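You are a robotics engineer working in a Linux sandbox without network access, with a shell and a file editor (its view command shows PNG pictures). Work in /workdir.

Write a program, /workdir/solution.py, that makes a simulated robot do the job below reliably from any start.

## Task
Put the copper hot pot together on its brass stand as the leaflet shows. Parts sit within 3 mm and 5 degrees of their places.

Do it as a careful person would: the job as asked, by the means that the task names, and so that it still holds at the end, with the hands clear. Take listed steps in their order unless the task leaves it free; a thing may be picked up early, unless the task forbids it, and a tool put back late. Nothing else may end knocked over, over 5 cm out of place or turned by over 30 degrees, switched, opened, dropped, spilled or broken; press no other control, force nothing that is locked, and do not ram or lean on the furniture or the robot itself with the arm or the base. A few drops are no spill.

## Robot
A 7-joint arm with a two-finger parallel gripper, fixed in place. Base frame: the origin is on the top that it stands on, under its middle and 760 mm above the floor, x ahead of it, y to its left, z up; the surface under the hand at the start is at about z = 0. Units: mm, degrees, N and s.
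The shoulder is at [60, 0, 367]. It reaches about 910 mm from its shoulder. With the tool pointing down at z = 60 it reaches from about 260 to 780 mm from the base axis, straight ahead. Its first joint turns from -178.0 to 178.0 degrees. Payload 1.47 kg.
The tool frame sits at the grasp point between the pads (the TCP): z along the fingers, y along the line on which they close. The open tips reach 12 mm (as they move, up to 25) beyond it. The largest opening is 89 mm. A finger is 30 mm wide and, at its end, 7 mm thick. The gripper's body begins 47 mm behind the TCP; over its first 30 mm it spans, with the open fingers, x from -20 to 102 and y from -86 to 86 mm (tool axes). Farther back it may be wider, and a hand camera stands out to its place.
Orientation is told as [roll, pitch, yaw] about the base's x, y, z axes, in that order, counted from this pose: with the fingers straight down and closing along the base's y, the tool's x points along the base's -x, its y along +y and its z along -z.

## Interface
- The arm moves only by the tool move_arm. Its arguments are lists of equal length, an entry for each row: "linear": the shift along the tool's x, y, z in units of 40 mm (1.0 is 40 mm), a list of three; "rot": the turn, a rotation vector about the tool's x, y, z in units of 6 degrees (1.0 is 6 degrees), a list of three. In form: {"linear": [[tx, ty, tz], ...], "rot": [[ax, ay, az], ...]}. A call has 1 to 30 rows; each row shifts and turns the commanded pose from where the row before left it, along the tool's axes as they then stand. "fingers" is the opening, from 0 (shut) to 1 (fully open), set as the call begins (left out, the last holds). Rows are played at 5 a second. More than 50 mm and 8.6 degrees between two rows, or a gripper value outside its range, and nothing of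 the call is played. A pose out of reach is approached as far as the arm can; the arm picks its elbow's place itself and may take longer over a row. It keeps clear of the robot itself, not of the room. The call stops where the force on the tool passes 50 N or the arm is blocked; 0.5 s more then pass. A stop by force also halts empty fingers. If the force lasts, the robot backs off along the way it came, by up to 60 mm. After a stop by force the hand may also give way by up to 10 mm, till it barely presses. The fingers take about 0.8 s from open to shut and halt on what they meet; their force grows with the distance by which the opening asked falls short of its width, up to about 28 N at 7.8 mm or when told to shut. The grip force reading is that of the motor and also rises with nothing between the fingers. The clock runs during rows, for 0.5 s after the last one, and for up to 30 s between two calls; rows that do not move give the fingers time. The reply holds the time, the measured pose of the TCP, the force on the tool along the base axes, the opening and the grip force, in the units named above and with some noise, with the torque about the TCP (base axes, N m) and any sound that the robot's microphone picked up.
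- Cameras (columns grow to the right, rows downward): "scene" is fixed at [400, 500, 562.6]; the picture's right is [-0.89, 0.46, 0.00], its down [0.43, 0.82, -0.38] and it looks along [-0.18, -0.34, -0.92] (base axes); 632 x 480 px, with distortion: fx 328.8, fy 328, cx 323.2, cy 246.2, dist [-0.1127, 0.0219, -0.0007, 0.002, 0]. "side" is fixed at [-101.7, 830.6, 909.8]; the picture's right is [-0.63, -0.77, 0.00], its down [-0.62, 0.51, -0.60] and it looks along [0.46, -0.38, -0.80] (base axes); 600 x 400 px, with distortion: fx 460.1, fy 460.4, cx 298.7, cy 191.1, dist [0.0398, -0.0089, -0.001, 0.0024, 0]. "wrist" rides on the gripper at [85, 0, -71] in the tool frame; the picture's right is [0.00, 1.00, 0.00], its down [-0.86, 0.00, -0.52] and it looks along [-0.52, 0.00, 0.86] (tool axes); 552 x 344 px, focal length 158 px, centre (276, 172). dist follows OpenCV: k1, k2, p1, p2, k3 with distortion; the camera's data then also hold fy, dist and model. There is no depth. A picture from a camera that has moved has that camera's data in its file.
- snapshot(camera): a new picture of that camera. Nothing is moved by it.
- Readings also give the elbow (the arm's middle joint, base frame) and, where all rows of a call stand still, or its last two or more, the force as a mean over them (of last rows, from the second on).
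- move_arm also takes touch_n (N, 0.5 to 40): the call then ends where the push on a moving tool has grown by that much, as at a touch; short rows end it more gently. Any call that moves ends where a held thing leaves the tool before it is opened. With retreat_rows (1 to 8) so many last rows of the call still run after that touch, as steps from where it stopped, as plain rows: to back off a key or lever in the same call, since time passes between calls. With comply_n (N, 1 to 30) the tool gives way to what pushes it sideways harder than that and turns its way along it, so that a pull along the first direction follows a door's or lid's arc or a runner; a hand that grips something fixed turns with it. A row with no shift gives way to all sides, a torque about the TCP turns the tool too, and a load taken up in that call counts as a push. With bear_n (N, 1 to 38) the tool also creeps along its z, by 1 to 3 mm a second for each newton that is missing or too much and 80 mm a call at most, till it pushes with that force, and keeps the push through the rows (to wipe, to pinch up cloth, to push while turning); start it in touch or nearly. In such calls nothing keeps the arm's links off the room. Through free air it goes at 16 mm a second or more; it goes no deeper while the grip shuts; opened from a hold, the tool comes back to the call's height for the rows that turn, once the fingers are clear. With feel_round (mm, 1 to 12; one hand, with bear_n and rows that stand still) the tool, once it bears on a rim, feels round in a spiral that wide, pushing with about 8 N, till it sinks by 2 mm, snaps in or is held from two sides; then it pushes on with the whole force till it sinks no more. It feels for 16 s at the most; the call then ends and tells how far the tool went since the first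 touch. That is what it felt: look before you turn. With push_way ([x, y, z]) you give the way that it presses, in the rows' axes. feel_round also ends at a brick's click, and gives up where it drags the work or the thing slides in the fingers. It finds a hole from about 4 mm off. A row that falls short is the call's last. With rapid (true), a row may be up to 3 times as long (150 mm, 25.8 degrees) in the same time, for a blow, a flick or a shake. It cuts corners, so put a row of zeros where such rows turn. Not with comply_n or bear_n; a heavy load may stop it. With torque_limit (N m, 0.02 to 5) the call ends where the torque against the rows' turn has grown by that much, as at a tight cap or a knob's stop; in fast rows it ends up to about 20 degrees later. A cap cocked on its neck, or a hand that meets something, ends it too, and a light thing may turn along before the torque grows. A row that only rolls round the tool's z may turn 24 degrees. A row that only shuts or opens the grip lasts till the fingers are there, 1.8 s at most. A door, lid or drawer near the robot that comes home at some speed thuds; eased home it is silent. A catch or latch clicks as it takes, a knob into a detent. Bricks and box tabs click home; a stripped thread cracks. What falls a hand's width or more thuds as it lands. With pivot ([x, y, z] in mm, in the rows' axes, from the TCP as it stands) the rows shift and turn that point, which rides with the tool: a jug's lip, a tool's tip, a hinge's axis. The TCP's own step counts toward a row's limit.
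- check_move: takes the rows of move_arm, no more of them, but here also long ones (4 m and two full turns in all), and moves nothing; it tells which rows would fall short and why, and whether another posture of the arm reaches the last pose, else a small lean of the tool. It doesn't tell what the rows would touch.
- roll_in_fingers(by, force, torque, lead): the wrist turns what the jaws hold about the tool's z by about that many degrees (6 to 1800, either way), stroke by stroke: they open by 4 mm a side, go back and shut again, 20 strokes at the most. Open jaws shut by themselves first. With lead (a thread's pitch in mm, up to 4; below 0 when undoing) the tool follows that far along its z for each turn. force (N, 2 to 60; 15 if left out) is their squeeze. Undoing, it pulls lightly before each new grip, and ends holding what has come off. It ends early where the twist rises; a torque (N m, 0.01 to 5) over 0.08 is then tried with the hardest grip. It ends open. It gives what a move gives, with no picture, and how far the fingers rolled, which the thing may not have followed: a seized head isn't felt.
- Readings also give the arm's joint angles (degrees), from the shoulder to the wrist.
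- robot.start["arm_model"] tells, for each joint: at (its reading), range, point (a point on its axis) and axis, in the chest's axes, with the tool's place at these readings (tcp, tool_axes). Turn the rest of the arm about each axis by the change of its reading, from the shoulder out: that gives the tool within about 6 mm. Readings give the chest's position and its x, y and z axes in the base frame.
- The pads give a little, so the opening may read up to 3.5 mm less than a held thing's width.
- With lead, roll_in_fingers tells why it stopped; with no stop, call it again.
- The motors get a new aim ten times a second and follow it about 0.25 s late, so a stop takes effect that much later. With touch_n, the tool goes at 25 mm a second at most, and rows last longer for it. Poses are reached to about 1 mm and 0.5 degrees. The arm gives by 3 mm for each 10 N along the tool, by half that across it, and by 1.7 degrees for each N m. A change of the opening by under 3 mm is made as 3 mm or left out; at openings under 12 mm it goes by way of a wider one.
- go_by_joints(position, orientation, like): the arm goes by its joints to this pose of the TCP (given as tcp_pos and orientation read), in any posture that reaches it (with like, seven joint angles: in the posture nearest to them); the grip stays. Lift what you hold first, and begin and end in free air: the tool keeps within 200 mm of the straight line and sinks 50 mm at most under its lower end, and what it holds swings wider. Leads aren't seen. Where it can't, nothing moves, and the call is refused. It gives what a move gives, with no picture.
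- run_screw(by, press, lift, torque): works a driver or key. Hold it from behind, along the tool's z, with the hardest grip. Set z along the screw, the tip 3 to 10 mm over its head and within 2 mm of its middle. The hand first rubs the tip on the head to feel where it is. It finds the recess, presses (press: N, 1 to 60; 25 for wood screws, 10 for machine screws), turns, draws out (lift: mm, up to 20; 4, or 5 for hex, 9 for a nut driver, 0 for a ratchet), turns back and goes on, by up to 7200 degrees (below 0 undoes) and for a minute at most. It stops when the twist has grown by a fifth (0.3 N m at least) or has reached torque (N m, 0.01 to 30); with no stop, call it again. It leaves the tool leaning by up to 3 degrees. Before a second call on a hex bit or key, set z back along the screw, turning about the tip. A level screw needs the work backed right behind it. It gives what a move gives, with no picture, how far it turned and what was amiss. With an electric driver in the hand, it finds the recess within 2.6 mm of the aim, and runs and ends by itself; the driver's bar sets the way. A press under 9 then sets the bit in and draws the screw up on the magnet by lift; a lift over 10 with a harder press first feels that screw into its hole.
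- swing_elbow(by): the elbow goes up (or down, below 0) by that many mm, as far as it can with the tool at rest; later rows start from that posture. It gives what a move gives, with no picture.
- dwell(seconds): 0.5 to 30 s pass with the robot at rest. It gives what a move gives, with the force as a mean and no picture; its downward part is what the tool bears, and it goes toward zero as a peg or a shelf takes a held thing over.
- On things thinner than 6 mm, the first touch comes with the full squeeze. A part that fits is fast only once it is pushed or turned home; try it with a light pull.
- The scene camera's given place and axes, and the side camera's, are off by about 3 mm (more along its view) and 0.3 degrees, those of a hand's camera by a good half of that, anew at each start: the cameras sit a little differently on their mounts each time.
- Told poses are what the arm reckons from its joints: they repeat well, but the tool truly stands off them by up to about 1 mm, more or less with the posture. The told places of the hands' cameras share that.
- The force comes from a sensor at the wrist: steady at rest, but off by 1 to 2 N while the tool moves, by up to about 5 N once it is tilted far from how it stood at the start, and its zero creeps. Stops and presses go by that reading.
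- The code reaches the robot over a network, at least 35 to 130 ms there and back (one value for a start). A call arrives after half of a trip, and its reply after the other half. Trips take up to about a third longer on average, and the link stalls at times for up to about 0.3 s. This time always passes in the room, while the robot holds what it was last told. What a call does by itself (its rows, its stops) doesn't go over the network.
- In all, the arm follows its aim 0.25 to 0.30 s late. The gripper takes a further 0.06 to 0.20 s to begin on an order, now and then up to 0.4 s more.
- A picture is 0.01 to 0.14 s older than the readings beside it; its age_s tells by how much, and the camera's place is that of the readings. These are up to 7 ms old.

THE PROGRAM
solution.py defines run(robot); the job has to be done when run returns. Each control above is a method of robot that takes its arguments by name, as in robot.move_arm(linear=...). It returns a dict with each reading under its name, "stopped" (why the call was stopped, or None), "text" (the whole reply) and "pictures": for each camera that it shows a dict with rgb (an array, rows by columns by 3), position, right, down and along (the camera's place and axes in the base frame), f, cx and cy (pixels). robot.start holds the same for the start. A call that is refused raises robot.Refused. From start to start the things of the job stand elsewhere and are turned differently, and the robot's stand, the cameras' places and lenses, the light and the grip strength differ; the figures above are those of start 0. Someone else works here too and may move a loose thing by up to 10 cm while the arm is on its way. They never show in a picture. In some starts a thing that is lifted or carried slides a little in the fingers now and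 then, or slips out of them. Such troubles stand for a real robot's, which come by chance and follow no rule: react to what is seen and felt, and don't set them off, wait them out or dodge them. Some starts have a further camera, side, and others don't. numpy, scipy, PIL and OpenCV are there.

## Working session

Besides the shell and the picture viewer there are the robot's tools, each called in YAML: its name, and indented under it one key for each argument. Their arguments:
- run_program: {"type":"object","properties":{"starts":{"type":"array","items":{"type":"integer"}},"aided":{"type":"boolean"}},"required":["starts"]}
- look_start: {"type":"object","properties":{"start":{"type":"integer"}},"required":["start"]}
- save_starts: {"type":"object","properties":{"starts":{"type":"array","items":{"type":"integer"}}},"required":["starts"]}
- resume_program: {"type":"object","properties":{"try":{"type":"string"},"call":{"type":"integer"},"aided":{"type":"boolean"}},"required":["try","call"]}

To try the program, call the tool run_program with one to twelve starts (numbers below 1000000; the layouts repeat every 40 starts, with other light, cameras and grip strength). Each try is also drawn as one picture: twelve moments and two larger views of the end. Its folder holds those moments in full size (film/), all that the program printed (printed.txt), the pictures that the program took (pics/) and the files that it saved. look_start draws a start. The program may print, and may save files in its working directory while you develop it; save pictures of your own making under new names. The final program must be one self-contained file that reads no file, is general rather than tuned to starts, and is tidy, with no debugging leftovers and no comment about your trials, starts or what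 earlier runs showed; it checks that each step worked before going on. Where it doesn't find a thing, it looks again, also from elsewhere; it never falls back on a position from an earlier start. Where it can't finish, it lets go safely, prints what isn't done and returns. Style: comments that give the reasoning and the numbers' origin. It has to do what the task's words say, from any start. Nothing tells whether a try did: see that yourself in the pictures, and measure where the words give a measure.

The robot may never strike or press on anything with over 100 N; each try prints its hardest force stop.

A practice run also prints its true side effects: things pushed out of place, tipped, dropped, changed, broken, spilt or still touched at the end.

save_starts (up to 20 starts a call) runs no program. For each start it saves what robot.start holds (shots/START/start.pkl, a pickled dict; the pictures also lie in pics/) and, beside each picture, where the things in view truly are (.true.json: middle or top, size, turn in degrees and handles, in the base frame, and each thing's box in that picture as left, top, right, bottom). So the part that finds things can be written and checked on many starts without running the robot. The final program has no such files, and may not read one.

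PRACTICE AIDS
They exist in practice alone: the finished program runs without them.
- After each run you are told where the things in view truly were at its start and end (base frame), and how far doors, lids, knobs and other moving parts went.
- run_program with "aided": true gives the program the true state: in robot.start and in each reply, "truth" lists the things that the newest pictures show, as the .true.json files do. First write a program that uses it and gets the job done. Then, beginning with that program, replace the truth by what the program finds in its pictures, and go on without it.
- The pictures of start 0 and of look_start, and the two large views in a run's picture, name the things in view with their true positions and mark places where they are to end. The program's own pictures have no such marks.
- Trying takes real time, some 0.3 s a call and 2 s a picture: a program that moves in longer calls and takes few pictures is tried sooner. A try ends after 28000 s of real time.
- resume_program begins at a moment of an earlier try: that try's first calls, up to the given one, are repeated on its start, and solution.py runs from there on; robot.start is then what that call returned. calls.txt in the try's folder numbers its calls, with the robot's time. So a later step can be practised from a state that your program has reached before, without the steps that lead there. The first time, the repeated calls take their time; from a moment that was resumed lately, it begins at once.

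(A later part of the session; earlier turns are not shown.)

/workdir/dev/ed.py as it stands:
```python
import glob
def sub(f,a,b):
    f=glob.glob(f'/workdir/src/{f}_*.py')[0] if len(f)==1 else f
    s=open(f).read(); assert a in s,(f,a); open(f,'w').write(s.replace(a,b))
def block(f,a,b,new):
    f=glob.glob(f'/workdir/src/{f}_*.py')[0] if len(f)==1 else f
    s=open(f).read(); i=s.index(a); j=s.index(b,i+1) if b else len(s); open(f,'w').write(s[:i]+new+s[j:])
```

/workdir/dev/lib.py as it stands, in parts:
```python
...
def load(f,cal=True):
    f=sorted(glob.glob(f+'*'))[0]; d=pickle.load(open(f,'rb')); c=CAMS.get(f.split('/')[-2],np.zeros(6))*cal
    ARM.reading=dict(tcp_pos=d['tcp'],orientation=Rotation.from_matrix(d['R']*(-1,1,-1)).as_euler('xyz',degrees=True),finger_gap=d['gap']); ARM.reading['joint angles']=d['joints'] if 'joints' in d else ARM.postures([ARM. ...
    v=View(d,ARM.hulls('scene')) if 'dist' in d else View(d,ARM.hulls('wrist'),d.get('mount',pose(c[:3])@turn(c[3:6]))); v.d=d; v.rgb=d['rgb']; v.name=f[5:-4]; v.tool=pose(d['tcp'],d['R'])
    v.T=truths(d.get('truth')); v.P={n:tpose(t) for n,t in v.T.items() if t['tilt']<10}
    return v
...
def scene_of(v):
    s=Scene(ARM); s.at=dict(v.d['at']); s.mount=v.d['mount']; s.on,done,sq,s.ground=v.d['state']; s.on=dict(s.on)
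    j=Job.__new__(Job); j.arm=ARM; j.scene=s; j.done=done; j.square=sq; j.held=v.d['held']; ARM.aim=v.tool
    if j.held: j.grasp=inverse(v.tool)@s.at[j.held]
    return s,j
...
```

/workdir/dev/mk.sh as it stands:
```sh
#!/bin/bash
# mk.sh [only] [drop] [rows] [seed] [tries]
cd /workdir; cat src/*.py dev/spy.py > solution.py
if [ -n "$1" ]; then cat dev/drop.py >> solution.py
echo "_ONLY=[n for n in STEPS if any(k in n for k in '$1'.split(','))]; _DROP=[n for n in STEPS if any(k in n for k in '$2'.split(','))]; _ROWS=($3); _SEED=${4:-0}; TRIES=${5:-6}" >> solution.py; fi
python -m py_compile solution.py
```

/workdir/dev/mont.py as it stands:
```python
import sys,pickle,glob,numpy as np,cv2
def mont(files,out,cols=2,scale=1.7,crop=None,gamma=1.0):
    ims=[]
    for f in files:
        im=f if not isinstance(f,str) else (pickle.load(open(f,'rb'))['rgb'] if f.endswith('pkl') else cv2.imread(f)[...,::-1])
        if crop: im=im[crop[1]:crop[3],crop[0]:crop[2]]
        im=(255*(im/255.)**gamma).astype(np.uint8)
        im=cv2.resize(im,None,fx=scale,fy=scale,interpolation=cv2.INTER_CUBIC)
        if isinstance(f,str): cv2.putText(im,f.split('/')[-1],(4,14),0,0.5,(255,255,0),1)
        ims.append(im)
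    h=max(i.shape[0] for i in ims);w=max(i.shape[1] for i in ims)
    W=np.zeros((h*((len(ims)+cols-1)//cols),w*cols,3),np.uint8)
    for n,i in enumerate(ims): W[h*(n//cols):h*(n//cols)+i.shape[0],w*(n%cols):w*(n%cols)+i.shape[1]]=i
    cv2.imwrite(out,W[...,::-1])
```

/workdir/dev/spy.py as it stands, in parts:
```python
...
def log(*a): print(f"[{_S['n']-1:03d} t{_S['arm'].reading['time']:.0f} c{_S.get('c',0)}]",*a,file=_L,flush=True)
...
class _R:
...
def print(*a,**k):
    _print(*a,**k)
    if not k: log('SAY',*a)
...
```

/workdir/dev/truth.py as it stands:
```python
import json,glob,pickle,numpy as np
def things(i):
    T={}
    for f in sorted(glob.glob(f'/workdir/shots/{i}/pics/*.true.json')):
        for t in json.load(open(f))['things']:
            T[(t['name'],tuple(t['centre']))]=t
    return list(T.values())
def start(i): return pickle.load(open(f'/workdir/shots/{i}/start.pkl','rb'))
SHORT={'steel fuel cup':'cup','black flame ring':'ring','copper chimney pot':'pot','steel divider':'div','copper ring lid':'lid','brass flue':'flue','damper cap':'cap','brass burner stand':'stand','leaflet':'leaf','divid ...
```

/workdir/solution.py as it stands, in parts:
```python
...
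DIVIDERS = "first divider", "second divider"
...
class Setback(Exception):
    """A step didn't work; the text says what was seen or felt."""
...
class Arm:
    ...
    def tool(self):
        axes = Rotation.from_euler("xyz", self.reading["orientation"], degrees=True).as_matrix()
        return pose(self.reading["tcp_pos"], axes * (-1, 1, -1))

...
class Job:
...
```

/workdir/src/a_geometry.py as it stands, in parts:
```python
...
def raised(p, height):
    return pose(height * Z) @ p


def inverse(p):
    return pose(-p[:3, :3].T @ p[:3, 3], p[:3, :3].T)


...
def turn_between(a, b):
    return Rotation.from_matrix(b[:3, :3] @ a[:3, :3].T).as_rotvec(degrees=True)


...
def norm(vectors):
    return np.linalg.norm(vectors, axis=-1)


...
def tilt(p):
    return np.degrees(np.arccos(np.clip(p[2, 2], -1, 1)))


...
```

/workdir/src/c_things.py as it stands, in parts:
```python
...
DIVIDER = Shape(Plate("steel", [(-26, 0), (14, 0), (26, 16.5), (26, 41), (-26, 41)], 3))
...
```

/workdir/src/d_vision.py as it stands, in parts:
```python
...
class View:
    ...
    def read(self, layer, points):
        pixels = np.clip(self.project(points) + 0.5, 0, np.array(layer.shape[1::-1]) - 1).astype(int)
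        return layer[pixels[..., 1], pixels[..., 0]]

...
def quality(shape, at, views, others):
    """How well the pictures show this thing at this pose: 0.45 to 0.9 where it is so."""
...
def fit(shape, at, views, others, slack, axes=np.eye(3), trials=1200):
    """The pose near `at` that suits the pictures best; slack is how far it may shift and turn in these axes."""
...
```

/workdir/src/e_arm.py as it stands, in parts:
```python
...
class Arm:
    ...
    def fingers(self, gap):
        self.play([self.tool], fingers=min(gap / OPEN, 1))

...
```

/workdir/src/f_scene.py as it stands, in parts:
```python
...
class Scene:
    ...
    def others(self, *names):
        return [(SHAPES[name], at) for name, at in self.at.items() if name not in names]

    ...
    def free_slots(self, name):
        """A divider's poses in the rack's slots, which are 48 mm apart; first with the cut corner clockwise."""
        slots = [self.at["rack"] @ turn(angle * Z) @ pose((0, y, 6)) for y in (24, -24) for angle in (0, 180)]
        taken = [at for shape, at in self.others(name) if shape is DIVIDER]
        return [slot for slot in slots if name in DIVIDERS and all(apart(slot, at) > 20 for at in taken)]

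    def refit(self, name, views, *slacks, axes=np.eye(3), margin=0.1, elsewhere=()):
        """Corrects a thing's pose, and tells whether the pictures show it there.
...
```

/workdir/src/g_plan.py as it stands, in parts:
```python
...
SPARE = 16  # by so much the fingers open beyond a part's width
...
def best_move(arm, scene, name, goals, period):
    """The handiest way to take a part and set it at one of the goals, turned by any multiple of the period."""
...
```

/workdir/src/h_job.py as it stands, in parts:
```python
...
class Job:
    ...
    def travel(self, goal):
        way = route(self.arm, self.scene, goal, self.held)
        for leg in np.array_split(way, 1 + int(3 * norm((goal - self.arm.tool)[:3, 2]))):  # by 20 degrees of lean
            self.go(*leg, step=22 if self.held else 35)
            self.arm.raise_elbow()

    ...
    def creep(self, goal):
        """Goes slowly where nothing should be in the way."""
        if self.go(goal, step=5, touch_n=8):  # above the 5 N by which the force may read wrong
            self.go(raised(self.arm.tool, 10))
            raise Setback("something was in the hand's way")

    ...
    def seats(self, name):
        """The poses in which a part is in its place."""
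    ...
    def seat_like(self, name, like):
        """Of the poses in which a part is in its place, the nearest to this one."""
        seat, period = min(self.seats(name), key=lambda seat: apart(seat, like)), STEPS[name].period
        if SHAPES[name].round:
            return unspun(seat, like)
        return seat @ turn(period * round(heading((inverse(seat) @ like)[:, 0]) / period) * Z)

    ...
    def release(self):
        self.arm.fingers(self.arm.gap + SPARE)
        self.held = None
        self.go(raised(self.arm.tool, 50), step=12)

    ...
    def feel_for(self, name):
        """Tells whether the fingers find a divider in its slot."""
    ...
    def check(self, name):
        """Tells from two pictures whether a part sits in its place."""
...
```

```bash
cd /workdir && grep -h -B1 "CHECK .* divider" runs/029*/log.txt runs/03[12]*/log.txt | grep "refit .* divider" | sed -E 's/.*divider (True|False) \[([0-9.-]+)\].*/\2/' | sort -n | tr '\n' ' '; echo; grep -h "Setback" runs/02[89]*/printed.txt runs/03*/printed.txt | sort | uniq -c | sort -rn; sed -n 56,100p src/c_things.py
```

```text
0.4 0.4 0.41 0.42 0.43 0.43 0.43 0.44 0.44 0.44 0.44 0.45 0.45 0.45 0.45 0.45 0.45 0.45 0.45 0.45 0.45 0.45 0.46 0.46 0.46 0.46 0.46 0.46 0.46 0.46 0.47 0.47 0.47 0.47 0.47 0.48 0.48 0.48 0.48 0.48 0.48 0.48 0.49 0.49 0.49 0.49 0.49 0.49 0.49 0.49 0.5 0.5 0.5 0.5 0.5 0.5 0.5 0.5 0.5 0.51 0.51 0.51 0.51 0.51 0.51 0.52 0.52 0.52 0.53 0.53 0.55 0.57 
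     19 Setback with the second divider: the hand can't get at the second divider.
      7 Setback with the cup: the held thing left the tool.
      6 Setback with the second divider: the held thing left the tool.
      6 Setback with the cup: the cup isn't between the fingers.
      5 Setback with the flue: the held thing left the tool.
      5 Setback with the cap: the held thing left the tool.
      4 Setback with the pot: the held thing left the tool.
      3 Setback with the ring: the ring isn't between the fingers.
      3 Setback with the lid: the lid isn't between the fingers.
      3 Setback with the first divider: the held thing left the tool.
      2 Setback with the ring: the held thing left the tool.
      2 Setback with the lid: the held thing left the tool.
      2 Setback with the first divider: the arm fell short.
      2 Setback with the cap: the cap isn't between the fingers.
      1 Setback with the second divider: the second divider doesn't go down into its place.
      1 Setback with the ring: the hand can't get at the ring.
      1 Setback with the flue: the arm fell short.
      1 Setback with the cup: the arm fell short.
ANY = range(0, 360, ROUND)
STEPS = {
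    "cup": Step("stand", 8 * Z, 7, ROUND, [Grip(43.6, 12, 6), Grip(43.6, 4, 9)]),
    "ring": Step("cup", 22 * Z, 8, ROUND, [Grip(51.2, 2.5, 2.5)]),
    "pot": Step("stand", 50 * Z, 8, 180, [Grip(45.6, 58, 12), Grip(44.8, 70, 10)]),
    "first divider": Step("pot", (50, 0, 12), 110, 360, [Grip(3, 22, 7)]),
    "second divider": Step("pot", (50, 0, 12), 110, 360, [Grip(3, 22, 7)]),
    "lid": Step("pot", 54.5 * Z, 37, 180, [Grip(53, 25.5, 4)]),
    "flue": Step("pot", 100 * Z, 12, ROUND, [Grip(43.7, 14, 15), Grip(41.5, 34, 10)]),
    "cap": Step("flue", 58 * Z, 8, ROUND, [Grip(16, 16, 4), Grip(42, 3, 2)]),
}
DIVIDERS = "first divider", "second divider"


def across(width, height, spins=ANY):
    """Ways to pinch a part across its axis, each as the width and a frame whose y is the line of closing."""
    return [(width, turn(spin * Z) @ pose(height * Z)) for spin in spins]


def endwise(height):
    """Ways to pinch a part by its top and its underside."""
    return [(height, pose(height / 2 * Z) @ turn(side * X)) for side in (90, -90)]


# A part that falls: the turns, from upright on, after which it can rest on the table, and the ways to pinch it.
Fall = collections.namedtuple("Fall", "rests pinches")
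FALLS = {
    "cup": Fall(np.outer((0, 90, 180), X), across(43.6, 15) + endwise(30)),
    "ring": Fall(np.outer((0, 90, 180), X), across(51.2, 5) + endwise(20)),
    "pot": Fall([0 * X], across(44, 85)),
    "lid": Fall([0 * X], across(53, 33)),
    "flue": Fall(np.outer((0, 93.5, 180), X), across(42.5, 31) + endwise(66)),
    "cap": Fall(np.outer((0, 124, 180), X), across(42, 9) + endwise(30)),
    **dict.fromkeys(DIVIDERS, Fall([0 * X, 90 * X, -90 * X, 54 * Y, 90 * Y, -90 * Y, 180 * Y],
                                   across(3, 21, (0, 180)) + across(52, 31, (90, 270)) + endwise(41))),
}

# ------------------------------------------------------------ hand and arm

OPEN = 89


def tip(gap):
    """How far the finger tips reach beyond the TCP: they swing on links 55 mm long."""
    return np.sqrt(55 ** 2 - (gap / 2 - 9) ** 2) - 29.7
```

```bash
cd /workdir && python3 - <<'E'
exec(open('dev/ed.py').read())
block('h','        # It may have come straight down: as it was','        expected += [scene.at[name]]','''        # A divider that slips as it is lifted drops back into the rack, while the hand goes on for up to a
        # second, or 110 mm. An empty slot's dark line looks much like its edge, so the fingers decide.
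        for slot in scene.free_slots(name):
            if norm(slot[:2, 3] - last[:2]) < 110 and norm(turn_between(slot, scene.at[name])) < 90:
                if self.feel_for(name, slot):
                    yield [(1, slot)]
        # It may have come straight down: into its place, or as it was.
        expected = [seat for seat in self.seats(name) if norm(seat[:2, 3] - last[:2]) < 40]
''')
block('h','    def feel_for(self, name):','    def check(self, name):','''    def feel_for(self, name, slot):
        """Tells whether the fingers find a divider in this slot, and if so notes it there."""
        arm, scene, there = self.arm, self.scene, False
        before, scene.at[name] = scene.at[name], slot
        move = best_move(arm, scene, name, [slot], 360)
        with contextlib.suppress(Setback):  # what is in the fingers' way doesn't stand in the slot
            if move.hold is not None:
                arm.fingers(move.width + SPARE)
                self.travel(raised(slot @ move.hold, 50))
                self.creep(slot @ move.hold)
                arm.fingers(0)
                there = arm.holding
                self.release()
        scene.at[name] = slot if there else before
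        return there

''')
block('h','            choices = [raised(self.seat_like(name, at), height)','        else:\n            seen = scene.refit(name, views, (2, 2, 1','''            seat = self.seat_like(name, at)
            choices = [raised(seat, height) for height in range(0, 45, 6)]
            scene.at[name] = max(choices, key=lambda choice: quality(DIVIDER, choice, views, scene.others(name)))
            seen = scene.refit(name, views, (0.5, 0.5, 0, 0, 0, 1)) or self.feel_for(name, seat)
''')
E
sed -n '/def sightings(self, name)/,/def find/p' src/h_job.py
```

```text
    def sightings(self, name):
        """Lists of (quality, pose) for a lost part, each from a wider or slower search than the last."""
        scene, shape, last = self.scene, SHAPES[name], self.scene.middle(name)

        def look_round(place):
            return self.views_from(self.over(place, place[2] + shape.bound + 70), (-135, -45, 45, 135))

        def confirmed(*found):  # a faint match is judged by pictures from all round it
            merit, at = best_of(found)
            if THERE < merit < SURE:
                close = [view.without(scene.others(name)) for view in look_round(moved(at, shape.middle))]
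                merit, at = scene.best_fit(name, close, [at], scene.others(name), (4, 4, 1, 1, 1, 8))
            return [(merit, at)] if merit and scene.can_rest(name, at) else []

        rests = [] if name in DIVIDERS else list(FALLS[name].rests)  # steel has no colour to go by
        views = look_round(last)
        scene.refresh(views[-1], name)
        # A divider that slips as it is lifted drops back into the rack, while the hand goes on for up to a
        # second, or 110 mm. An empty slot's dark line looks much like its edge, so the fingers decide.
        for slot in scene.free_slots(name):
            if norm(slot[:2, 3] - last[:2]) < 110 and norm(turn_between(slot, scene.at[name])) < 90:
                if self.feel_for(name, slot):
                    yield [(1, slot)]
        # It may have come straight down: into its place, or as it was.
        expected = [seat for seat in self.seats(name) if norm(seat[:2, 3] - last[:2]) < 40]
        expected += [scene.at[name]] if scene.can_rest(name, scene.at[name]) else []
        found = [scene.best_fit(name, views, [at], scene.others(name), (1.5, 1.5, 0.5, 0, 0, 1.5)) for at in expected]
        yield [(merit + SEEN - THERE, at) for merit, at in found] + confirmed(  # where it is expected, less is enough
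            *[scene.search_table(name, views, last, 300, rest) for rest in rests])
        for askew in False, True:
            yield confirmed(scene.search_fallen(name, views, last, askew))
        if rests:
            self.rise()
            views = self.sweep(480, range(-70, 100, 40))
            self.rise()
            yield confirmed(*[scene.search_table(name, views, last, 900, rest) for rest in rests])
        places = last * (1, 1, 0) + 190 * toward(np.arange(0, 360, 60))
        for place in places[scene.outside(places) < 100]:
            yield confirmed(scene.search_fallen(name, look_round(place), place, False))

    def find(self, name):
```

```bash
cd /workdir && bash dev/mk.sh
```

```text
(no output)
```

run_program:
  starts: [316]
  aided: false

```text
start 316: the program ran to its end; ended at 585 s after 248 calls; force stops 0; side effects: none; picture: runs/035_start316/film.png
truly, at the start (base frame, mm): steel fuel cup middle [761.0, 162.0, 15.0], turned -158.0 degrees; black flame ring middle [876.0, 44.0, 10.0], turned 138.0 degrees; copper chimney pot middle [740.0, -87.0, 56.0], turned 148.0 degrees; steel divider middle [612.0, 336.0, 27.0], turned -33.0 degrees; steel divider middle [586.0, 296.0, 27.0], turned 147.0 degrees; copper ring lid middle [371.0, 198.0, 19.0], turned 125.0 degrees; brass flue middle [495.0, 276.0, 33.0], turned 38.0 degrees; damper cap middle [419.0, 443.0, 15.0], turned -140.0 degrees; leaflet middle [421.0, -228.0, 133.0], turned 146.0 degrees; brass burner stand middle [601.0, 112.0, 29.0], turned 130.0 degrees
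truly, at the end (base frame, mm): steel fuel cup middle [602.0, 112.0, 23.0], turned -162.0 degrees; black flame ring middle [602.0, 113.0, 40.0], turned 180.0 degrees; copper chimney pot middle [602.0, 112.0, 106.0], turned 130.0 degrees; steel divider middle [634.0, 74.0, 83.0], turned -49.0 degrees; steel divider middle [570.0, 150.0, 83.0], turned 131.0 degrees; copper ring lid middle [602.0, 112.0, 123.0], turned 130.0 degrees; brass flue middle [602.0, 112.0, 183.0], turned 18.0 degrees; damper cap middle [602.0, 112.0, 223.0], turned -178.0 degrees; brass burner stand middle [601.0, 112.0, 29.0], turned 130.0 degrees; divider rack middle [599.0, 316.0, 9.0], turned 147.0 degrees
The cup has slid by 2 mm in the fingers.
The hot pot is put together.
```

```bash
cd /workdir && python3 - <<'E'
import glob
pics=sorted({f.split('/')[-1][:3] for f in glob.glob('runs/034_start316/pics/*.png')})[1:]
L=[l.split() for l in open('runs/034_start316/calls.txt')]
snaps=[l for l in L if l[-1]=='snapshot']
print(len(pics),len(snaps))
i=L.index(snaps[pics.index('204')]); print(*L[i-2:i+7],sep='\n')
E
ls runs/035_start316/*.pkl | tr '\n' ' ' | sed 's#runs/035_start316/##g'; grep -n "second" runs/035_start316/log.txt | head
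```

```text
125 125
['169', '378.2', 's', 'snapshot']
['170', '379.7', 's', 'move_arm']
['171', '379.8', 's', 'snapshot']
['172', '381.4', 's', 'move_arm']
['173', '382.8', 's', 'move_arm']
['174', '384.7', 's', 'move_arm']
['175', '386.2', 's', 'move_arm']
['176', '386.3', 's', 'snapshot']
['177', '393.0', 's', 'move_arm']
v_000_sweep.pkl v_001_sweep.pkl v_002_sweep.pkl v_003_sweep.pkl v_004_sweep.pkl v_005_calibrate.pkl v_006_calibrate.pkl v_007_calibrate.pkl v_008_calibrate.pkl v_009_take.pkl v_010_take.pkl v_011_take.pkl v_012_take.pkl v_013_take.pkl v_014_take.pkl v_015_take.pkl v_016_take.pkl v_017_insert.pkl v_018_review.pkl v_019_review.pkl v_020_take.pkl v_021_take.pkl v_022_take.pkl v_023_take.pkl v_024_take.pkl v_025_take.pkl v_026_take.pkl v_027_take.pkl v_028_insert.pkl v_029_review.pkl v_030_review.pkl v_031_take.pkl v_032_take.pkl v_033_take.pkl v_034_take.pkl v_035_insert.pkl v_036_review.pkl v_037_review.pkl v_038_take.pkl v_039_take.pkl v_040_take.pkl v_041_take.pkl v_042_insert.pkl v_043_review.pkl v_044_review.pkl v_045_take.pkl v_046_take.pkl v_047_take.pkl v_048_take.pkl v_049_insert.pkl v_050_review.pkl v_051_review.pkl v_052_take.pkl v_053_take.pkl v_054_take.pkl v_055_take.pkl v_056_insert.pkl v_057_review.pkl v_058_review.pkl v_059_take.pkl v_060_take.pkl v_061_take.pkl v_062_take.pkl v_063_insert.pkl v_064_review.pkl v_065_review.pkl v_066_take.pkl v_067_take.pkl v_068_take.pkl v_069_take.pkl v_070_insert.pkl v_071_review.pkl v_072_review.pkl 64:[044 t354 c156] move second divider 16.2 3 ('lean 0', [-117.0, -114.0], '[569.4 151.1  61.5] yaw 130.6 tilt 0.0')
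66:[046 t369 c161] refit second divider True [0.66, 0.68] [-0.2 -0.1 -0.3] [ 0.  0. -0.]
67:[048 t380 c168] take second divider True q 0.51 gap 2.8 [0.1, -0.6, 0.2]
69:[049 t384 c170] HOVER second divider 
70:[049 t403 c174] lower second divider 0.7 [-0.1, -0.5, 0.7] True gap 2.8 off [-1.  -0.5]
72:[051 t422 c181] refit second divider True [0.49] [ 0.3 -0.4  0. ] [0.  0.  0.1]
73:[051 t422 c181] CHECK second divider True [ 0.3 -0.4  0. ] [0.  0.  0.1]  130.6
```

```bash
cd /workdir && cat > dev/res.py <<'E'
import sys,pickle,base64
d=pickle.load(open(sys.argv[1],'rb'))   # a saved moment at which the part is held
import numpy as np
T=np.eye(4); T[:3,:3]=d['R']; T[:3,3]=d['tcp']
st=dict(at={k:v.tolist() for k,v in d['at'].items()},mount=d['mount'].tolist(),on=d['state'][0],done=d['state'][1],sq=float(d['state'][2]),ground=d['state'][3].tolist(),held=d['held'],grasp=(np.linalg.inv(T)@d['at'][d['held']]).tolist())
print(f'''
_ST={st!r}
def _sv(s):
    c=s.scene; c.at={{k:np.array(v) for k,v in _ST['at'].items()}}; c.mount=np.array(_ST['mount']); c.on=_ST['on']; s.done=list(_ST['done']); s.square=_ST['sq']; c.ground=np.float32(_ST['ground'])
Job.survey=_sv
_fp=Job.fit_part
Job.fit_part=lambda s,n: None if n in _ST['done'] else _fp(s,n)
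_br=Job.bring
def _br2(s,n):
    if _ST['held']:
        s.held,_ST['held'],s.grasp=_ST['held'],None,np.array(_ST['grasp']); s.scene.at[n]=s.arm.tool@s.grasp
        log('resumed',s.arm.reading.get('stopped'),s.arm.gap); raise Setback('the held thing left the tool')
    return _br(s,n)
Job.bring=_br2
''')
E
bash dev/mk.sh && python3 dev/res.py runs/035_start316/v_049_insert.pkl >> solution.py && python3 -m py_compile solution.py
```

```text
(no output)
```

resume_program:
  try: "034_start316"
  call: 172
  aided: false

```text
start 316: the program ran to its end; ended at 736 s after 149 calls; force stops 0; side effects: none; picture: runs/036_start316/film.png
truly, at the start (base frame, mm): steel fuel cup middle [761.0, 162.0, 15.0], turned -158.0 degrees; black flame ring middle [876.0, 44.0, 10.0], turned 138.0 degrees; copper chimney pot middle [740.0, -87.0, 56.0], turned 148.0 degrees; steel divider middle [612.0, 336.0, 27.0], turned -33.0 degrees; steel divider middle [586.0, 296.0, 27.0], turned 147.0 degrees; copper ring lid middle [371.0, 198.0, 19.0], turned 125.0 degrees; brass flue middle [495.0, 276.0, 33.0], turned 38.0 degrees; damper cap middle [419.0, 443.0, 15.0], turned -140.0 degrees; leaflet middle [421.0, -228.0, 133.0], turned 146.0 degrees; brass burner stand middle [601.0, 112.0, 29.0], turned 130.0 degrees
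truly, at the end (base frame, mm): steel fuel cup middle [602.0, 112.0, 23.0], turned -161.0 degrees; black flame ring middle [602.0, 113.0, 40.0], turned -152.0 degrees; copper chimney pot middle [602.0, 112.0, 106.0], turned 129.0 degrees; steel divider middle [633.0, 73.0, 83.0], turned -51.0 degrees; steel divider middle [571.0, 151.0, 83.0], turned 129.0 degrees; copper ring lid middle [603.0, 112.0, 123.0], turned 129.0 degrees; brass flue middle [601.0, 112.0, 183.0], turned 16.0 degrees; damper cap middle [601.0, 112.0, 223.0], turned 172.0 degrees; brass burner stand middle [601.0, 112.0, 29.0], turned 130.0 degrees; divider rack middle [600.0, 318.0, 9.0], turned 147.0 degrees
Setback with the second divider: the held thing left the tool.
Setback with the cap: the held thing left the tool.
The hot pot is put together.
```

```bash
cd /workdir && head -20 runs/036_start316/log.txt | cut -c1-200; cat > dev/liftoff.py <<'E'

# ---- development harness: lets each divider go as it is lifted (first: still in the slot; second: just above it)
_g0=_R.__getattr__
_DROP={'first divider':0,'second divider':1}
def _g1(s,n):
    g=_g0(s,n)
    def h(**k):
        j=_S.get('job')
        if n=='move_arm' and j.held in _DROP and 'fingers' not in k and len(k['linear'])>6:
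            r=_DROP.pop(j.held); rng=_S.setdefault('rng',np.random.default_rng(int(s.start['pictures']['wrist']['rgb'].sum())))
            r*=int(rng.integers(1,3)); m=int(rng.integers(4,7))
            if r: g(linear=k['linear'][:r],rot=k['rot'][:r])
            g(linear=k['linear'][r:m],rot=k['rot'][r:m],fingers=(_S['arm'].gap+5)/89)
            o=dict(g(linear=[[0,0,0]],rot=[[0,0,0]])); o['stopped']='stopped in row 1: the held thing left the tool; x'; log('INJECT',j.held,r,m,o['tcp_pos']); return o
        return g(**k)
    return h
_R.__getattr__=_g1
_fp=Job.fit_part
Job.fit_part=lambda s,n:_fp(s,n) if n in('pot',*DIVIDERS) else None
E
cat src/*.py dev/spy.py dev/liftoff.py > solution.py
```

```text
[-01 t381 c0] resumed stopped in row 5: the held thing left the tool; the commanded pose is now the measured one 0.0
[-01 t381 c0] SAY Setback with the second divider: the held thing left the tool.
[003 t407 c13] move second divider 9.4 3 ('lean 0', [-118.0, -118.0], '[586.2 297.    6.3] yaw 147.3 tilt 0.0')
[003 t424 c20] FIND second divider [586.2 297.    6.3] yaw 147.3 tilt 0.0  cpu 1
[005 t432 c24] refit pot True [0.77] [-0.2 -0.2  0.4] [ 0.   0.  -1.8]
[005 t432 c24] move second divider 16.0 3 ('lean 0', [-118.0, -112.0], '[570.4 152.   61.9] yaw 128.7 tilt 0.0')
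[007 t446 c30] refit rack True [0.81] [ 0.6  1.1 -0.1] [ 0.   0.  -0.1]
[007 t446 c30] refit second divider True [0.64, 0.64] [-0.4 -0.2 -0.3] [0. 0. 0.]
[009 t457 c37] take second divider True q 0.53 gap 2.8 [0.2, -0.3, 0.4]
[009 t457 c37]   grasp [ 0.4 -0.1 47.3] 
[010 t461 c39] HOVER second divider 
[010 t480 c43] lower second divider 0.1 [-0.1, -0.5, 0.3] True gap 2.8 off [-0.3  0.2]
[012 t498 c50] refit pot True [0.8] [ 0.3 -0.3 -0.2] [ 0.   0.  -0.1]
[012 t498 c50] refit second divider True [0.44] [0.1 0.2 0. ] [0.  0.  0.3]
[012 t498 c50] CHECK second divider True [0.1 0.2 0. ] [0.  0.  0.3]  129.0
[012 t498 c50] move lid 0.7 53 ('lean 0', [14.0, -12.0], '[602.  112.7 104.2] yaw -51.3 tilt 0.0')
[014 t511 c55] refit lid True [0.84, 0.84] [-0.7  1.8  0.3] [0.  0.  1.9]
[016 t522 c61] take lid True q 0.79 gap 52.0 [0.2, 0.6, 0.1]
[016 t522 c61]   grasp [ 0.3 -0.6 47.2] 
[017 t527 c63] refit lid True [0.78, 0.78, 0.79, 0.2, 0.49, 0.51, 0.43] [0. 0. 0.] [0. 0. 0.]
```

run_program:
  starts: [215,3,10,22,27,38]
  aided: true

```text
start 215: the program ran to its end; ended at 405 s after 178 calls; force stops 0; side effects: none; picture: runs/037_start215/film.png
truly, at the start (base frame, mm): steel fuel cup middle [441.0, 556.0, 15.0], turned 27.0 degrees; black flame ring middle [559.0, 574.0, 10.0], turned 50.0 degrees; copper chimney pot middle [516.0, 390.0, 56.0], turned 172.0 degrees; steel divider middle [156.0, 623.0, 27.0], turned -6.0 degrees; steel divider middle [151.0, 576.0, 27.0], turned 174.0 degrees; copper ring lid middle [1.0, 413.0, 19.0], turned -169.0 degrees; brass flue middle [233.0, 313.0, 33.0], turned 5.0 degrees; damper cap middle [67.0, 622.0, 15.0], turned 157.0 degrees; leaflet middle [440.0, 146.0, 133.0], turned 177.0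 degrees; brass burner stand middle [296.0, 454.0, 29.0], turned 175.0 degrees
truly, at the end (base frame, mm): steel fuel cup middle [441.0, 556.0, 15.0], turned 27.0 degrees; black flame ring middle [559.0, 574.0, 10.0], turned 50.0 degrees; copper chimney pot middle [295.0, 454.0, 106.0], turned 176.0 degrees; steel divider middle [244.0, 458.0, 83.0], turned 175.0 degrees; steel divider middle [344.0, 450.0, 83.0], turned -4.0 degrees; copper ring lid middle [1.0, 413.0, 19.0], turned -169.0 degrees; brass flue middle [233.0, 313.0, 33.0], turned 5.0 degrees; damper cap middle [67.0, 622.0, 15.0], turned 157.0 degrees; brass burner stand middle [296.0, 454.0, 29.0], turned 175.0 degrees; divider rack middle [153.0, 597.0, 9.0], turned 173.0 degrees; leaflet middle [440.0, 146.0, 133.0], turned 177.0 degrees
Setback with the first divider: the held thing left the tool.
Setback with the second divider: the held thing left the tool.
The hot pot is put together.

start 3: the program ran to its end; ended at 960 s after 340 calls; force stops 0; side effects: none; picture: runs/037_start3/film.png
truly, at the start (base frame, mm): steel fuel cup middle [674.0, 105.0, 15.0], turned -19.0 degrees; black flame ring middle [627.0, -57.0, 10.0], turned 65.0 degrees; copper chimney pot middle [692.0, -201.0, 56.0], turned 131.0 degrees; steel divider middle [515.0, 232.0, 27.0], turned -29.0 degrees; steel divider middle [492.0, 190.0, 27.0], turned 151.0 degrees; copper ring lid middle [260.0, 167.0, 19.0], turned -45.0 degrees; brass flue middle [404.0, 288.0, 33.0], turned 118.0 degrees; damper cap middle [617.0, 149.0, 15.0], turned -137.0 degrees; brass burner stand middle [530.0, 41.0, 29.0], turned 130.0 degrees; leaflet middle [372.0, -281.0, 133.0], turned 123.0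 degrees; divider rack middle [504.0, 211.0, 9.0], turned 151.0 degrees
truly, at the end (base frame, mm): steel fuel cup middle [674.0, 105.0, 15.0], turned -19.0 degrees; black flame ring middle [627.0, -57.0, 10.0], turned 65.0 degrees; copper chimney pot middle [531.0, 41.0, 106.0], turned 130.0 degrees; steel divider middle [500.0, 79.0, 83.0], turned 130.0 degrees; steel divider middle [563.0, 2.0, 83.0], turned -51.0 degrees; copper ring lid middle [260.0, 167.0, 19.0], turned -45.0 degrees; brass flue middle [404.0, 288.0, 33.0], turned 118.0 degrees; damper cap middle [617.0, 149.0, 15.0], turned -137.0 degrees; brass burner stand middle [530.0, 41.0, 29.0], turned 130.0 degrees; divider rack middle [505.0, 212.0, 9.0], turned 152.0 degrees; leaflet middle [372.0, -281.0, 133.0], turned 123.0 degrees
Setback with the first divider: the held thing left the tool.
Setback with the second divider: the held thing left the tool.
The hot pot is put together.

start 10: the program ran to its end; ended at 806 s after 318 calls; force stops 0; side effects: none; picture: runs/037_start10/film.png
truly, at the start (base frame, mm): steel fuel cup middle [611.0, -79.0, 15.0], turned 6.0 degrees; black flame ring middle [827.0, -67.0, 10.0], turned 102.0 degrees; copper chimney pot middle [707.0, -208.0, 56.0], turned -37.0 degrees; steel divider middle [595.0, 203.0, 27.0], turned -58.0 degrees; steel divider middle [554.0, 177.0, 27.0], turned 122.0 degrees; copper ring lid middle [319.0, 170.0, 19.0], turned 52.0 degrees; brass flue middle [403.0, 311.0, 33.0], turned 153.0 degrees; damper cap middle [430.0, 426.0, 15.0], turned 177.0 degrees; divider rack middle [574.0, 190.0, 9.0], turned 122.0 degrees
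truly, at the end (base frame, mm): steel fuel cup middle [611.0, -79.0, 15.0], turned 6.0 degrees; black flame ring middle [827.0, -67.0, 10.0], turned 102.0 degrees; copper chimney pot middle [531.0, 41.0, 106.0], turned -51.0 degrees; steel divider middle [500.0, 80.0, 83.0], turned 129.0 degrees; steel divider middle [562.0, 3.0, 83.0], turned -51.0 degrees; copper ring lid middle [319.0, 170.0, 19.0], turned 52.0 degrees; brass flue middle [403.0, 311.0, 33.0], turned 153.0 degrees; damper cap middle [430.0, 426.0, 15.0], turned 177.0 degrees; brass burner stand middle [530.0, 41.0, 29.0], turned 130.0 degrees; divider rack middle [574.0, 187.0, 9.0], turned 120.0 degrees; leaflet middle [384.0, -269.0, 133.0], turned 140.0 degrees
The pot has slid by 7 mm in the fingers.
Setback with the first divider: the held thing left the tool.
Setback with the second divider: the held thing left the tool.
Setback with the second divider: the second divider isn't between the fingers.
The hot pot is put together.

start 22: the program ran to its end; ended at 519 s after 201 calls; force stops 0; side effects: none; picture: runs/037_start22/film.png
truly, at the start (base frame, mm): steel fuel cup middle [484.0, 588.0, 15.0], turned 95.0 degrees; black flame ring middle [570.0, 631.0, 10.0], turned 174.0 degrees; copper chimney pot middle [596.0, 460.0, 56.0], turned -90.0 degrees; steel divider middle [241.0, 668.0, 27.0], turned -3.0 degrees; steel divider middle [239.0, 620.0, 27.0], turned 177.0 degrees; copper ring lid middle [98.0, 417.0, 19.0], turned 49.0 degrees; brass flue middle [120.0, 691.0, 33.0], turned -144.0 degrees; damper cap middle [41.0, 590.0, 15.0], turned -171.0 degrees; leaflet middle [463.0, 117.0, 133.0], turned 157.0 degrees
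truly, at the end (base frame, mm): steel fuel cup middle [484.0, 588.0, 15.0], turned 95.0 degrees; black flame ring middle [570.0, 631.0, 10.0], turned 174.0 degrees; copper chimney pot middle [346.0, 504.0, 106.0], turned -6.0 degrees; steel divider middle [296.0, 509.0, 83.0], turned 173.0 degrees; steel divider middle [396.0, 498.0, 83.0], turned -6.0 degrees; copper ring lid middle [98.0, 417.0, 19.0], turned 49.0 degrees; brass flue middle [120.0, 691.0, 33.0], turned -144.0 degrees; damper cap middle [41.0, 590.0, 15.0], turned -171.0 degrees; brass burner stand middle [346.0, 504.0, 29.0], turned 175.0 degrees; divider rack middle [239.0, 640.0, 9.0], turned 178.0 degrees
Setback with the first divider: the held thing left the tool.
Setback with the second divider: the held thing left the tool.
The hot pot is put together.

start 27: the program ran to its end; ended at 457 s after 194 calls; force stops 0; side effects: none; picture: runs/037_start27/film.png
truly, at the start (base frame, mm): steel fuel cup middle [604.0, 101.0, 15.0], turned 106.0 degrees; black flame ring middle [707.0, -59.0, 10.0], turned -128.0 degrees; copper chimney pot middle [601.0, -176.0, 56.0], turned 141.0 degrees; steel divider middle [520.0, 202.0, 27.0], turned -41.0 degrees; steel divider middle [489.0, 166.0, 27.0], turned 139.0 degrees; copper ring lid middle [271.0, 171.0, 19.0], turned 159.0 degrees; brass flue middle [245.0, 371.0, 33.0], turned -50.0 degrees; damper cap middle [426.0, 263.0, 15.0], turned -174.0 degrees; leaflet middle [328.0, -283.0, 133.0], turned 125.0 degrees; brass burner stand middle [460.0, 41.0, 29.0], turned 130.0 degrees
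truly, at the end (base frame, mm): steel fuel cup middle [604.0, 101.0, 15.0], turned 106.0 degrees; black flame ring middle [707.0, -59.0, 10.0], turned -128.0 degrees; copper chimney pot middle [460.0, 41.0, 106.0], turned 130.0 degrees; steel divider middle [492.0, 3.0, 83.0], turned -50.0 degrees; steel divider middle [428.0, 80.0, 83.0], turned 130.0 degrees; copper ring lid middle [200.0, 232.0, 19.0], turned 159.0 degrees; brass flue middle [245.0, 371.0, 33.0], turned -50.0 degrees; damper cap middle [425.0, 264.0, 15.0], turned -175.0 degrees; brass burner stand middle [460.0, 41.0, 29.0], turned 130.0 degrees; divider rack middle [435.0, 188.0, 9.0], turned 138.0 degrees; leaflet middle [328.0, -283.0, 133.0], turned 125.0 degrees
Setback with the first divider: the held thing left the tool.
The rack has moved by 71 mm.
The lid has moved by 96 mm.
Setback with the second divider: the held thing left the tool.
The hot pot is put together.

start 38: the program ran to its end; ended at 2017 s after 784 calls; force stops 0; side effects: none; picture: runs/037_start38/film.png
truly, at the start (base frame, mm): steel fuel cup middle [351.0, 326.0, 15.0], turned 11.0 degrees; black flame ring middle [533.0, 597.0, 10.0], turned -97.0 degrees; copper chimney pot middle [618.0, 436.0, 56.0], turned -78.0 degrees; steel divider middle [245.0, 681.0, 27.0], turned -14.0 degrees; steel divider middle [233.0, 634.0, 27.0], turned 166.0 degrees; copper ring lid middle [50.0, 474.0, 19.0], turned -148.0 degrees; brass flue middle [215.0, 395.0, 33.0], turned 25.0 degrees; damper cap middle [98.0, 671.0, 15.0], turned -76.0 degrees; leaflet middle [471.0, 133.0, 133.0], turned 172.0 degrees
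truly, at the end (base frame, mm): steel fuel cup middle [351.0, 326.0, 15.0], turned 11.0 degrees; black flame ring middle [533.0, 597.0, 10.0], turned -97.0 degrees; copper chimney pot middle [345.0, 504.0, 106.0], turned -5.0 degrees; steel divider middle [394.0, 500.0, 83.0], turned -5.0 degrees; steel divider middle [294.0, 509.0, 83.0], turned 175.0 degrees; copper ring lid middle [50.0, 474.0, 19.0], turned -148.0 degrees; brass flue middle [215.0, 395.0, 33.0], turned 25.0 degrees; damper cap middle [98.0, 671.0, 15.0], turned -76.0 degrees; brass burner stand middle [346.0, 504.0, 29.0], turned 175.0 degrees; divider rack middle [321.0, 636.0, 9.0], turned 161.0 degrees; leaflet middle [471.0, 133.0, 133.0], turned 172.0 degrees
Setback with the first divider: the held thing left the tool.
Setback with the first divider: the first divider isn't where it was.
Setback with the first divider: the first divider isn't where it was.
Setback with the first divider: the first divider isn't where it was.
Setback with the first divider: the first divider isn't where it was.
Setback with the first divider: the first divider isn't where it was.
Setback with the first divider: the first divider isn't where it was.
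Setback with the first divider: the first divider isn't where it was.
Setback with the first divider: the first divider isn't where it was.
Setback with the first divider: the first divider isn't where it was.
The rack has moved by 86 mm.
Setback with the second divider: the held thing left the tool.
Setback with the second divider: the held thing left the tool.
Setback with the second divider: the held thing left the tool.
Setback with the second divider: the held thing left the tool.
The hot pot is put together.
```

```bash
cd /workdir && grep -v -E "search|  grasp" runs/037_start38/log.txt | sed -n '12,34p' | cut -c1-190; echo ...; grep -E "FIND|SAY|INJECT|take " runs/037_start38/log.txt | sed -n '18,70p' | cut -c1-170
```

```text
[017 t113 c52] refit rack True [0.8] [-0.9  0.8  0.2] [ 0.   0.  -0.1]
[017 t113 c52] refit first divider True [0.5, 0.53] [-0.1  0.1 -0.3] [ 0.  0. -0.]
[019 t122 c58] take first divider True q 0.71 gap 2.7 [0.0, -0.3, -0.3]
[019 t122 c60] INJECT first divider 0 6 [316.7, 639.1, 111.0]
[019 t125 c60] SAY Setback with the first divider: the held thing left the tool.
[023 t155 c73] move first divider 7.1 3 ('lean 0', [89.0, 89.0], '[243.1 680.3   6.2] yaw -14.2 tilt 0.0')
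[023 t165 c79] FIND first divider [243.1 680.3   6.2] yaw -14.2 tilt 0.0 true-bel [14.3 -0.2 -7.3] tilt 22 yaw -15 cpu 0
[025 t177 c83] refit pot True [0.79] [ 0. -0.  0.] [ 0.  0. -0.]
[025 t177 c83] move first divider 11.4 3 ('lean 0', [89.0, 61.0], '[393.7 498.8  61.8] yaw -5.2 tilt 0.0')
[027 t189 c88] refit rack True [0.75] [ 0.4 -0.1  0.1] [ 0.   0.  -0.3]
[027 t189 c88] refit first divider False [0.14, 0.23] [-0.7 -0.7  6.5] [-2.4 -2.2 -3.3]
[027 t189 c88] SAY Setback with the first divider: the first divider isn't where it was.
[031 t219 c101] move first divider 7.2 3 ('lean 0', [89.0, 89.0], '[243.5 680.2   6.3] yaw -14.4 tilt 0.0')
[031 t232 c107] FIND first divider [243.5 680.2   6.3] yaw -14.4 tilt 0.0 true-bel [14.8 -0.4 -7.3] tilt 22 yaw -14 cpu 0
[033 t244 c111] refit pot True [0.78] [ 0.1  0.1 -0.2] [0.  0.  0.2]
[033 t244 c111] move first divider 11.4 3 ('lean 0', [89.0, 61.0], '[393.9 499.   61.7] yaw -5.0 tilt 0.0')
[035 t256 c116] refit rack True [0.75] [-0.3 -0.1  0.3] [0. 0. 0.]
[035 t256 c116] refit first divider False [0.11, 0.13] [ 0.9 -0.7  7.3] [ 0.6  6.3 -0.7]
[035 t256 c116] SAY Setback with the first divider: the first divider isn't where it was.
[039 t287 c128] move first divider 7.1 3 ('lean 0', [89.0, 89.0], '[243.3 680.1   6.6] yaw -14.4 tilt 0.0')
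[039 t297 c134] FIND first divider [243.3 680.1   6.6] yaw -14.4 tilt 0.0 true-bel [14.8 -1.6 -6.9] tilt 22 yaw -14 cpu 0
[041 t309 c138] refit pot True [0.79] [-0.  -0.2  0. ] [ 0.   0.  -0.2]
[041 t309 c138] move first divider 11.3 3 ('lean 0', [89.0, 61.0], '[393.8 498.6  61.7] yaw -5.2 tilt 0.0')
...
[075 t589 c253] SAY Setback with the first divider: the first divider isn't where it was.
[079 t632 c271] FIND first divider [243.4 680.1   6.3] yaw -14.4 tilt 0.0 true-bel [13.9 -0.4 -7.2] tilt 21 yaw -14 cpu 0
[083 t656 c280] SAY Setback with the first divider: the first divider isn't where it was.
[087 t698 c298] FIND first divider [243.8 680.    6.4] yaw -14.5 tilt 0.0 true-bel [14.6 -0.6 -7. ] tilt 21 yaw -14 cpu 1
[091 t722 c307] SAY Setback with the first divider: the first divider isn't where it was.
[095 t765 c326] FIND first divider [243.7 680.    6.5] yaw -14.6 tilt 0.0 true-bel [14.6 -0.8 -7. ] tilt 21 yaw -14 cpu 1
[099 t790 c335] take first divider False q 0.33 gap 18.9 [-0.1, 0.3, 0.0]
[104 t834 c351] SAY The rack has moved by 86 mm.
[104 t846 c357] FIND first divider [329.8 658.    6.2] yaw -21.3 tilt 0.0 true-bel [13.2  0.3 -7.3] tilt 22 yaw -23 cpu 1
[106 t856 c362] take first divider False q 0.36 gap 18.9 [-0.1, 0.2, -0.1]
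[108 t873 c368] take first divider False q 0.54 gap 18.9 [-0.2, 0.2, -0.1]
[112 t894 c379] take first divider True q 0.5 gap 2.7 [0.1, 0.1, 0.2]
[116 t935 c400] take first divider True q 0.6 gap 2.7 [0.0, 0.2, 0.3]
[123 t1007 c426] take second divider True q 0.64 gap 2.7 [0.6, 0.1, -0.2]
[123 t1007 c429] INJECT second divider 2 6 [283.8, 617.3, 161.4]
[123 t1011 c429] SAY Setback with the second divider: the held thing left the tool.
[135 t1176 c480] FIND second divider [309.6 626.4  19.5] yaw -176.8 tilt 90.9 true-bel [ 1.4  0.5 -0.8] tilt 90 yaw -177 cpu 103
[141 t1246 c501] FIND second divider [249.6 648.    1.6] yaw 178.4 tilt 90.0 true-bel [-0.5  1.8 -0.3] tilt 90 yaw 178 cpu 39
[144 t1296 c513] take second divider True q 0.81 gap 41.2 [0.1, 1.3, 2.1]
[144 t1298 c514] SAY Setback with the second divider: the held thing left the tool.
[148 t1323 c525] FIND second divider [252.3 629.9   1.5] yaw -139.5 tilt 90.0 true-bel [-0.6  2.  -0.5] tilt 90 yaw -139 cpu 46
[153 t1403 c542] take second divider True q 0.8 gap 52.5 [-0.8, -1.3, 3.8]
[157 t1436 c559] FIND second divider [219.4 568.3   1.6] yaw -109.5 tilt 90.0 true-bel [ 1.2 -0.3 -0.5] tilt 90 yaw -109 cpu 1
[160 t1478 c574] take second divider True q 0.79 gap 52.5 [-0.2, -0.7, 2.2]
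[164 t1521 c596] FIND second divider [528.6 411.   -0.5] yaw -135.0 tilt 0.0 true-bel [ 1.4 -0.1 -0.9] tilt 0 yaw -135 cpu 1
[168 t1542 c608] take second divider True q 0.56 gap 2.7 [-0.4, 0.4, 0.0]
[168 t1544 c609] SAY Setback with the second divider: the held thing left the tool.
[172 t1570 c622] FIND second divider [525.4 414.    1.5] yaw -131.7 tilt 90.0 true-bel [ 0.3  1.9 -0.5] tilt 90 yaw -132 cpu 47
[177 t1648 c639] take second divider True q 0.82 gap 40.7 [-0.9, 0.4, 2.6]
[181 t1680 c655] FIND second divider [536.3 345.4   1.3] yaw -161.4 tilt 90.0 true-bel [ 0.4  2.2 -0.7] tilt 90 yaw -161 cpu 1
[184 t1719 c669] take second divider True q 0.82 gap 52.5 [0.0, 0.0, 1.9]
[184 t1722 c670] SAY Setback with the second divider: the held thing left the tool.
[188 t1752 c685] FIND second divider [554.9 325.7   1.6] yaw 148.6 tilt 90.0 true-bel [ 1.4 -0.1 -0.4] tilt 90 yaw 148 cpu 42
[193 t1834 c703] take second divider True q 0.82 gap 40.7 [-1.1, 0.2, 3.1]
[197 t1870 c720] FIND second divider [564.  330.7   1.3] yaw -166.6 tilt 90.0 true-bel [ 1.7 -0.7 -0.7] tilt 90 yaw -167 cpu 1
[200 t1913 c735] take second divider True q 0.83 gap 52.5 [0.4, 0.3, 2.3]
[204 t1954 c758] FIND second divider [499.2 470.6  -1. ] yaw -134.8 tilt 0.0 true-bel [ 1.8 -0.4 -1.5] tilt 0 yaw -135 cpu 1
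[208 t1976 c770] take second divider True q 0.63 gap 2.7 [-0.4, 1.0, 0.2]
[211 t2012 c782] SAY The hot pot is put together.
```

```bash
cd /workdir && cat > /tmp/cock.py <<'E'
exec(open('/workdir/dev/lib.py').read())
from multiprocessing import Pool
SL=(2, 0.3, 0.3, 0, 0, 0.3), (4, 2, 6, 5, 10, 3), (20, 0.5, 10, 0, 25, 0.5)
def one(d):
    out=[]
    fs=sorted(glob.glob(d+'/v_*_take.pkl'))
    for a,b in zip(fs,fs[1:]):
        A=pickle.load(open(a,'rb')); B=pickle.load(open(b,'rb'))
        on,done=A['state'][:2]
        n='second divider' if 'first divider' in done else 'first divider'
        if on.get(n)=='rack' and 'pot' in done and A['tcp'][2]>90 and B['tcp'][2]>90 and norm(A['tcp']-B['tcp'])<10 and int(b[-12:-9])-int(a[-12:-9])==1 and A['R'][:,0]@B['R'][:,0]<0:
            views=[load(a),load(b)]; s,j=scene_of(views[1])
            s.refit('rack',views,(12,12,1,0,0,8)); at=s.at[n]
            F=[fit(DIVIDER,at,views,s.others(n),sl,at[:3,:3]) for sl in SL]
            out.append((a[5:-9],[round(float(quality(DIVIDER,f,views,s.others(n))),2) for f in F],(inverse(at)@F[2])[:3,3].round(1),round(tilt(F[2]))))
    return out
ds=sorted(glob.glob('runs/037*')+glob.glob('runs/032*'))
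with Pool(6) as p: R=sum(p.map(one,ds),[])
for r in R:
    if '037_start38' in r[0] or r[1][2]-r[1][0]>.08: print(r)
print(len(R))
E
timeout 570 python3 /tmp/cock.py
```

```text
('037_start38/v_016', [0.5, 0.53, 0.5], array([-0.5,  0. , -0.8]), 1)
('037_start38/v_026', [0.14, 0.24, 0.37], array([-11.6,   0.1,   7.4]), 5)
('037_start38/v_034', [0.11, 0.14, 0.56], array([21.2,  0.5,  9.1]), 22)
('037_start38/v_042', [0.14, 0.23, 0.54], array([20.6, -0.4,  8.7]), 22)
('037_start38/v_050', [0.13, 0.22, 0.54], array([20.9, -0.1,  8.9]), 22)
('037_start38/v_058', [0.15, 0.18, 0.54], array([20.6, -0.2,  8.6]), 22)
('037_start38/v_066', [0.15, 0.22, 0.57], array([20.7,  0.4,  8.7]), 22)
('037_start38/v_074', [0.16, 0.22, 0.54], array([20.2, -0.4,  8.6]), 22)
('037_start38/v_082', [0.13, 0.17, 0.55], array([20.3,  0.1,  8.8]), 22)
('037_start38/v_090', [0.13, 0.21, 0.37], array([-11.8,   0. ,   6.2]), 5)
('037_start38/v_098', [0.16, 0.32, 0.53], array([20.2,  0.2,  8.5]), 22)
('037_start38/v_105', [0.14, 0.24, 0.48], array([18.9, -0.3,  8.4]), 20)
('037_start38/v_107', [0.33, 0.54, 0.54], array([ 8.9, -0.2,  0.5]), 21)
('037_start38/v_108', [0.56, 0.57, 0.57], array([0.1, 0.1, 0.1]), 20)
('037_start38/v_109', [0.54, 0.55, 0.54], array([-0. ,  0.1, -0. ]), 20)
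('037_start38/v_120', [0.57, 0.56, 0.57], array([ 0.4, -0. , -0.9]), 0)
57
```

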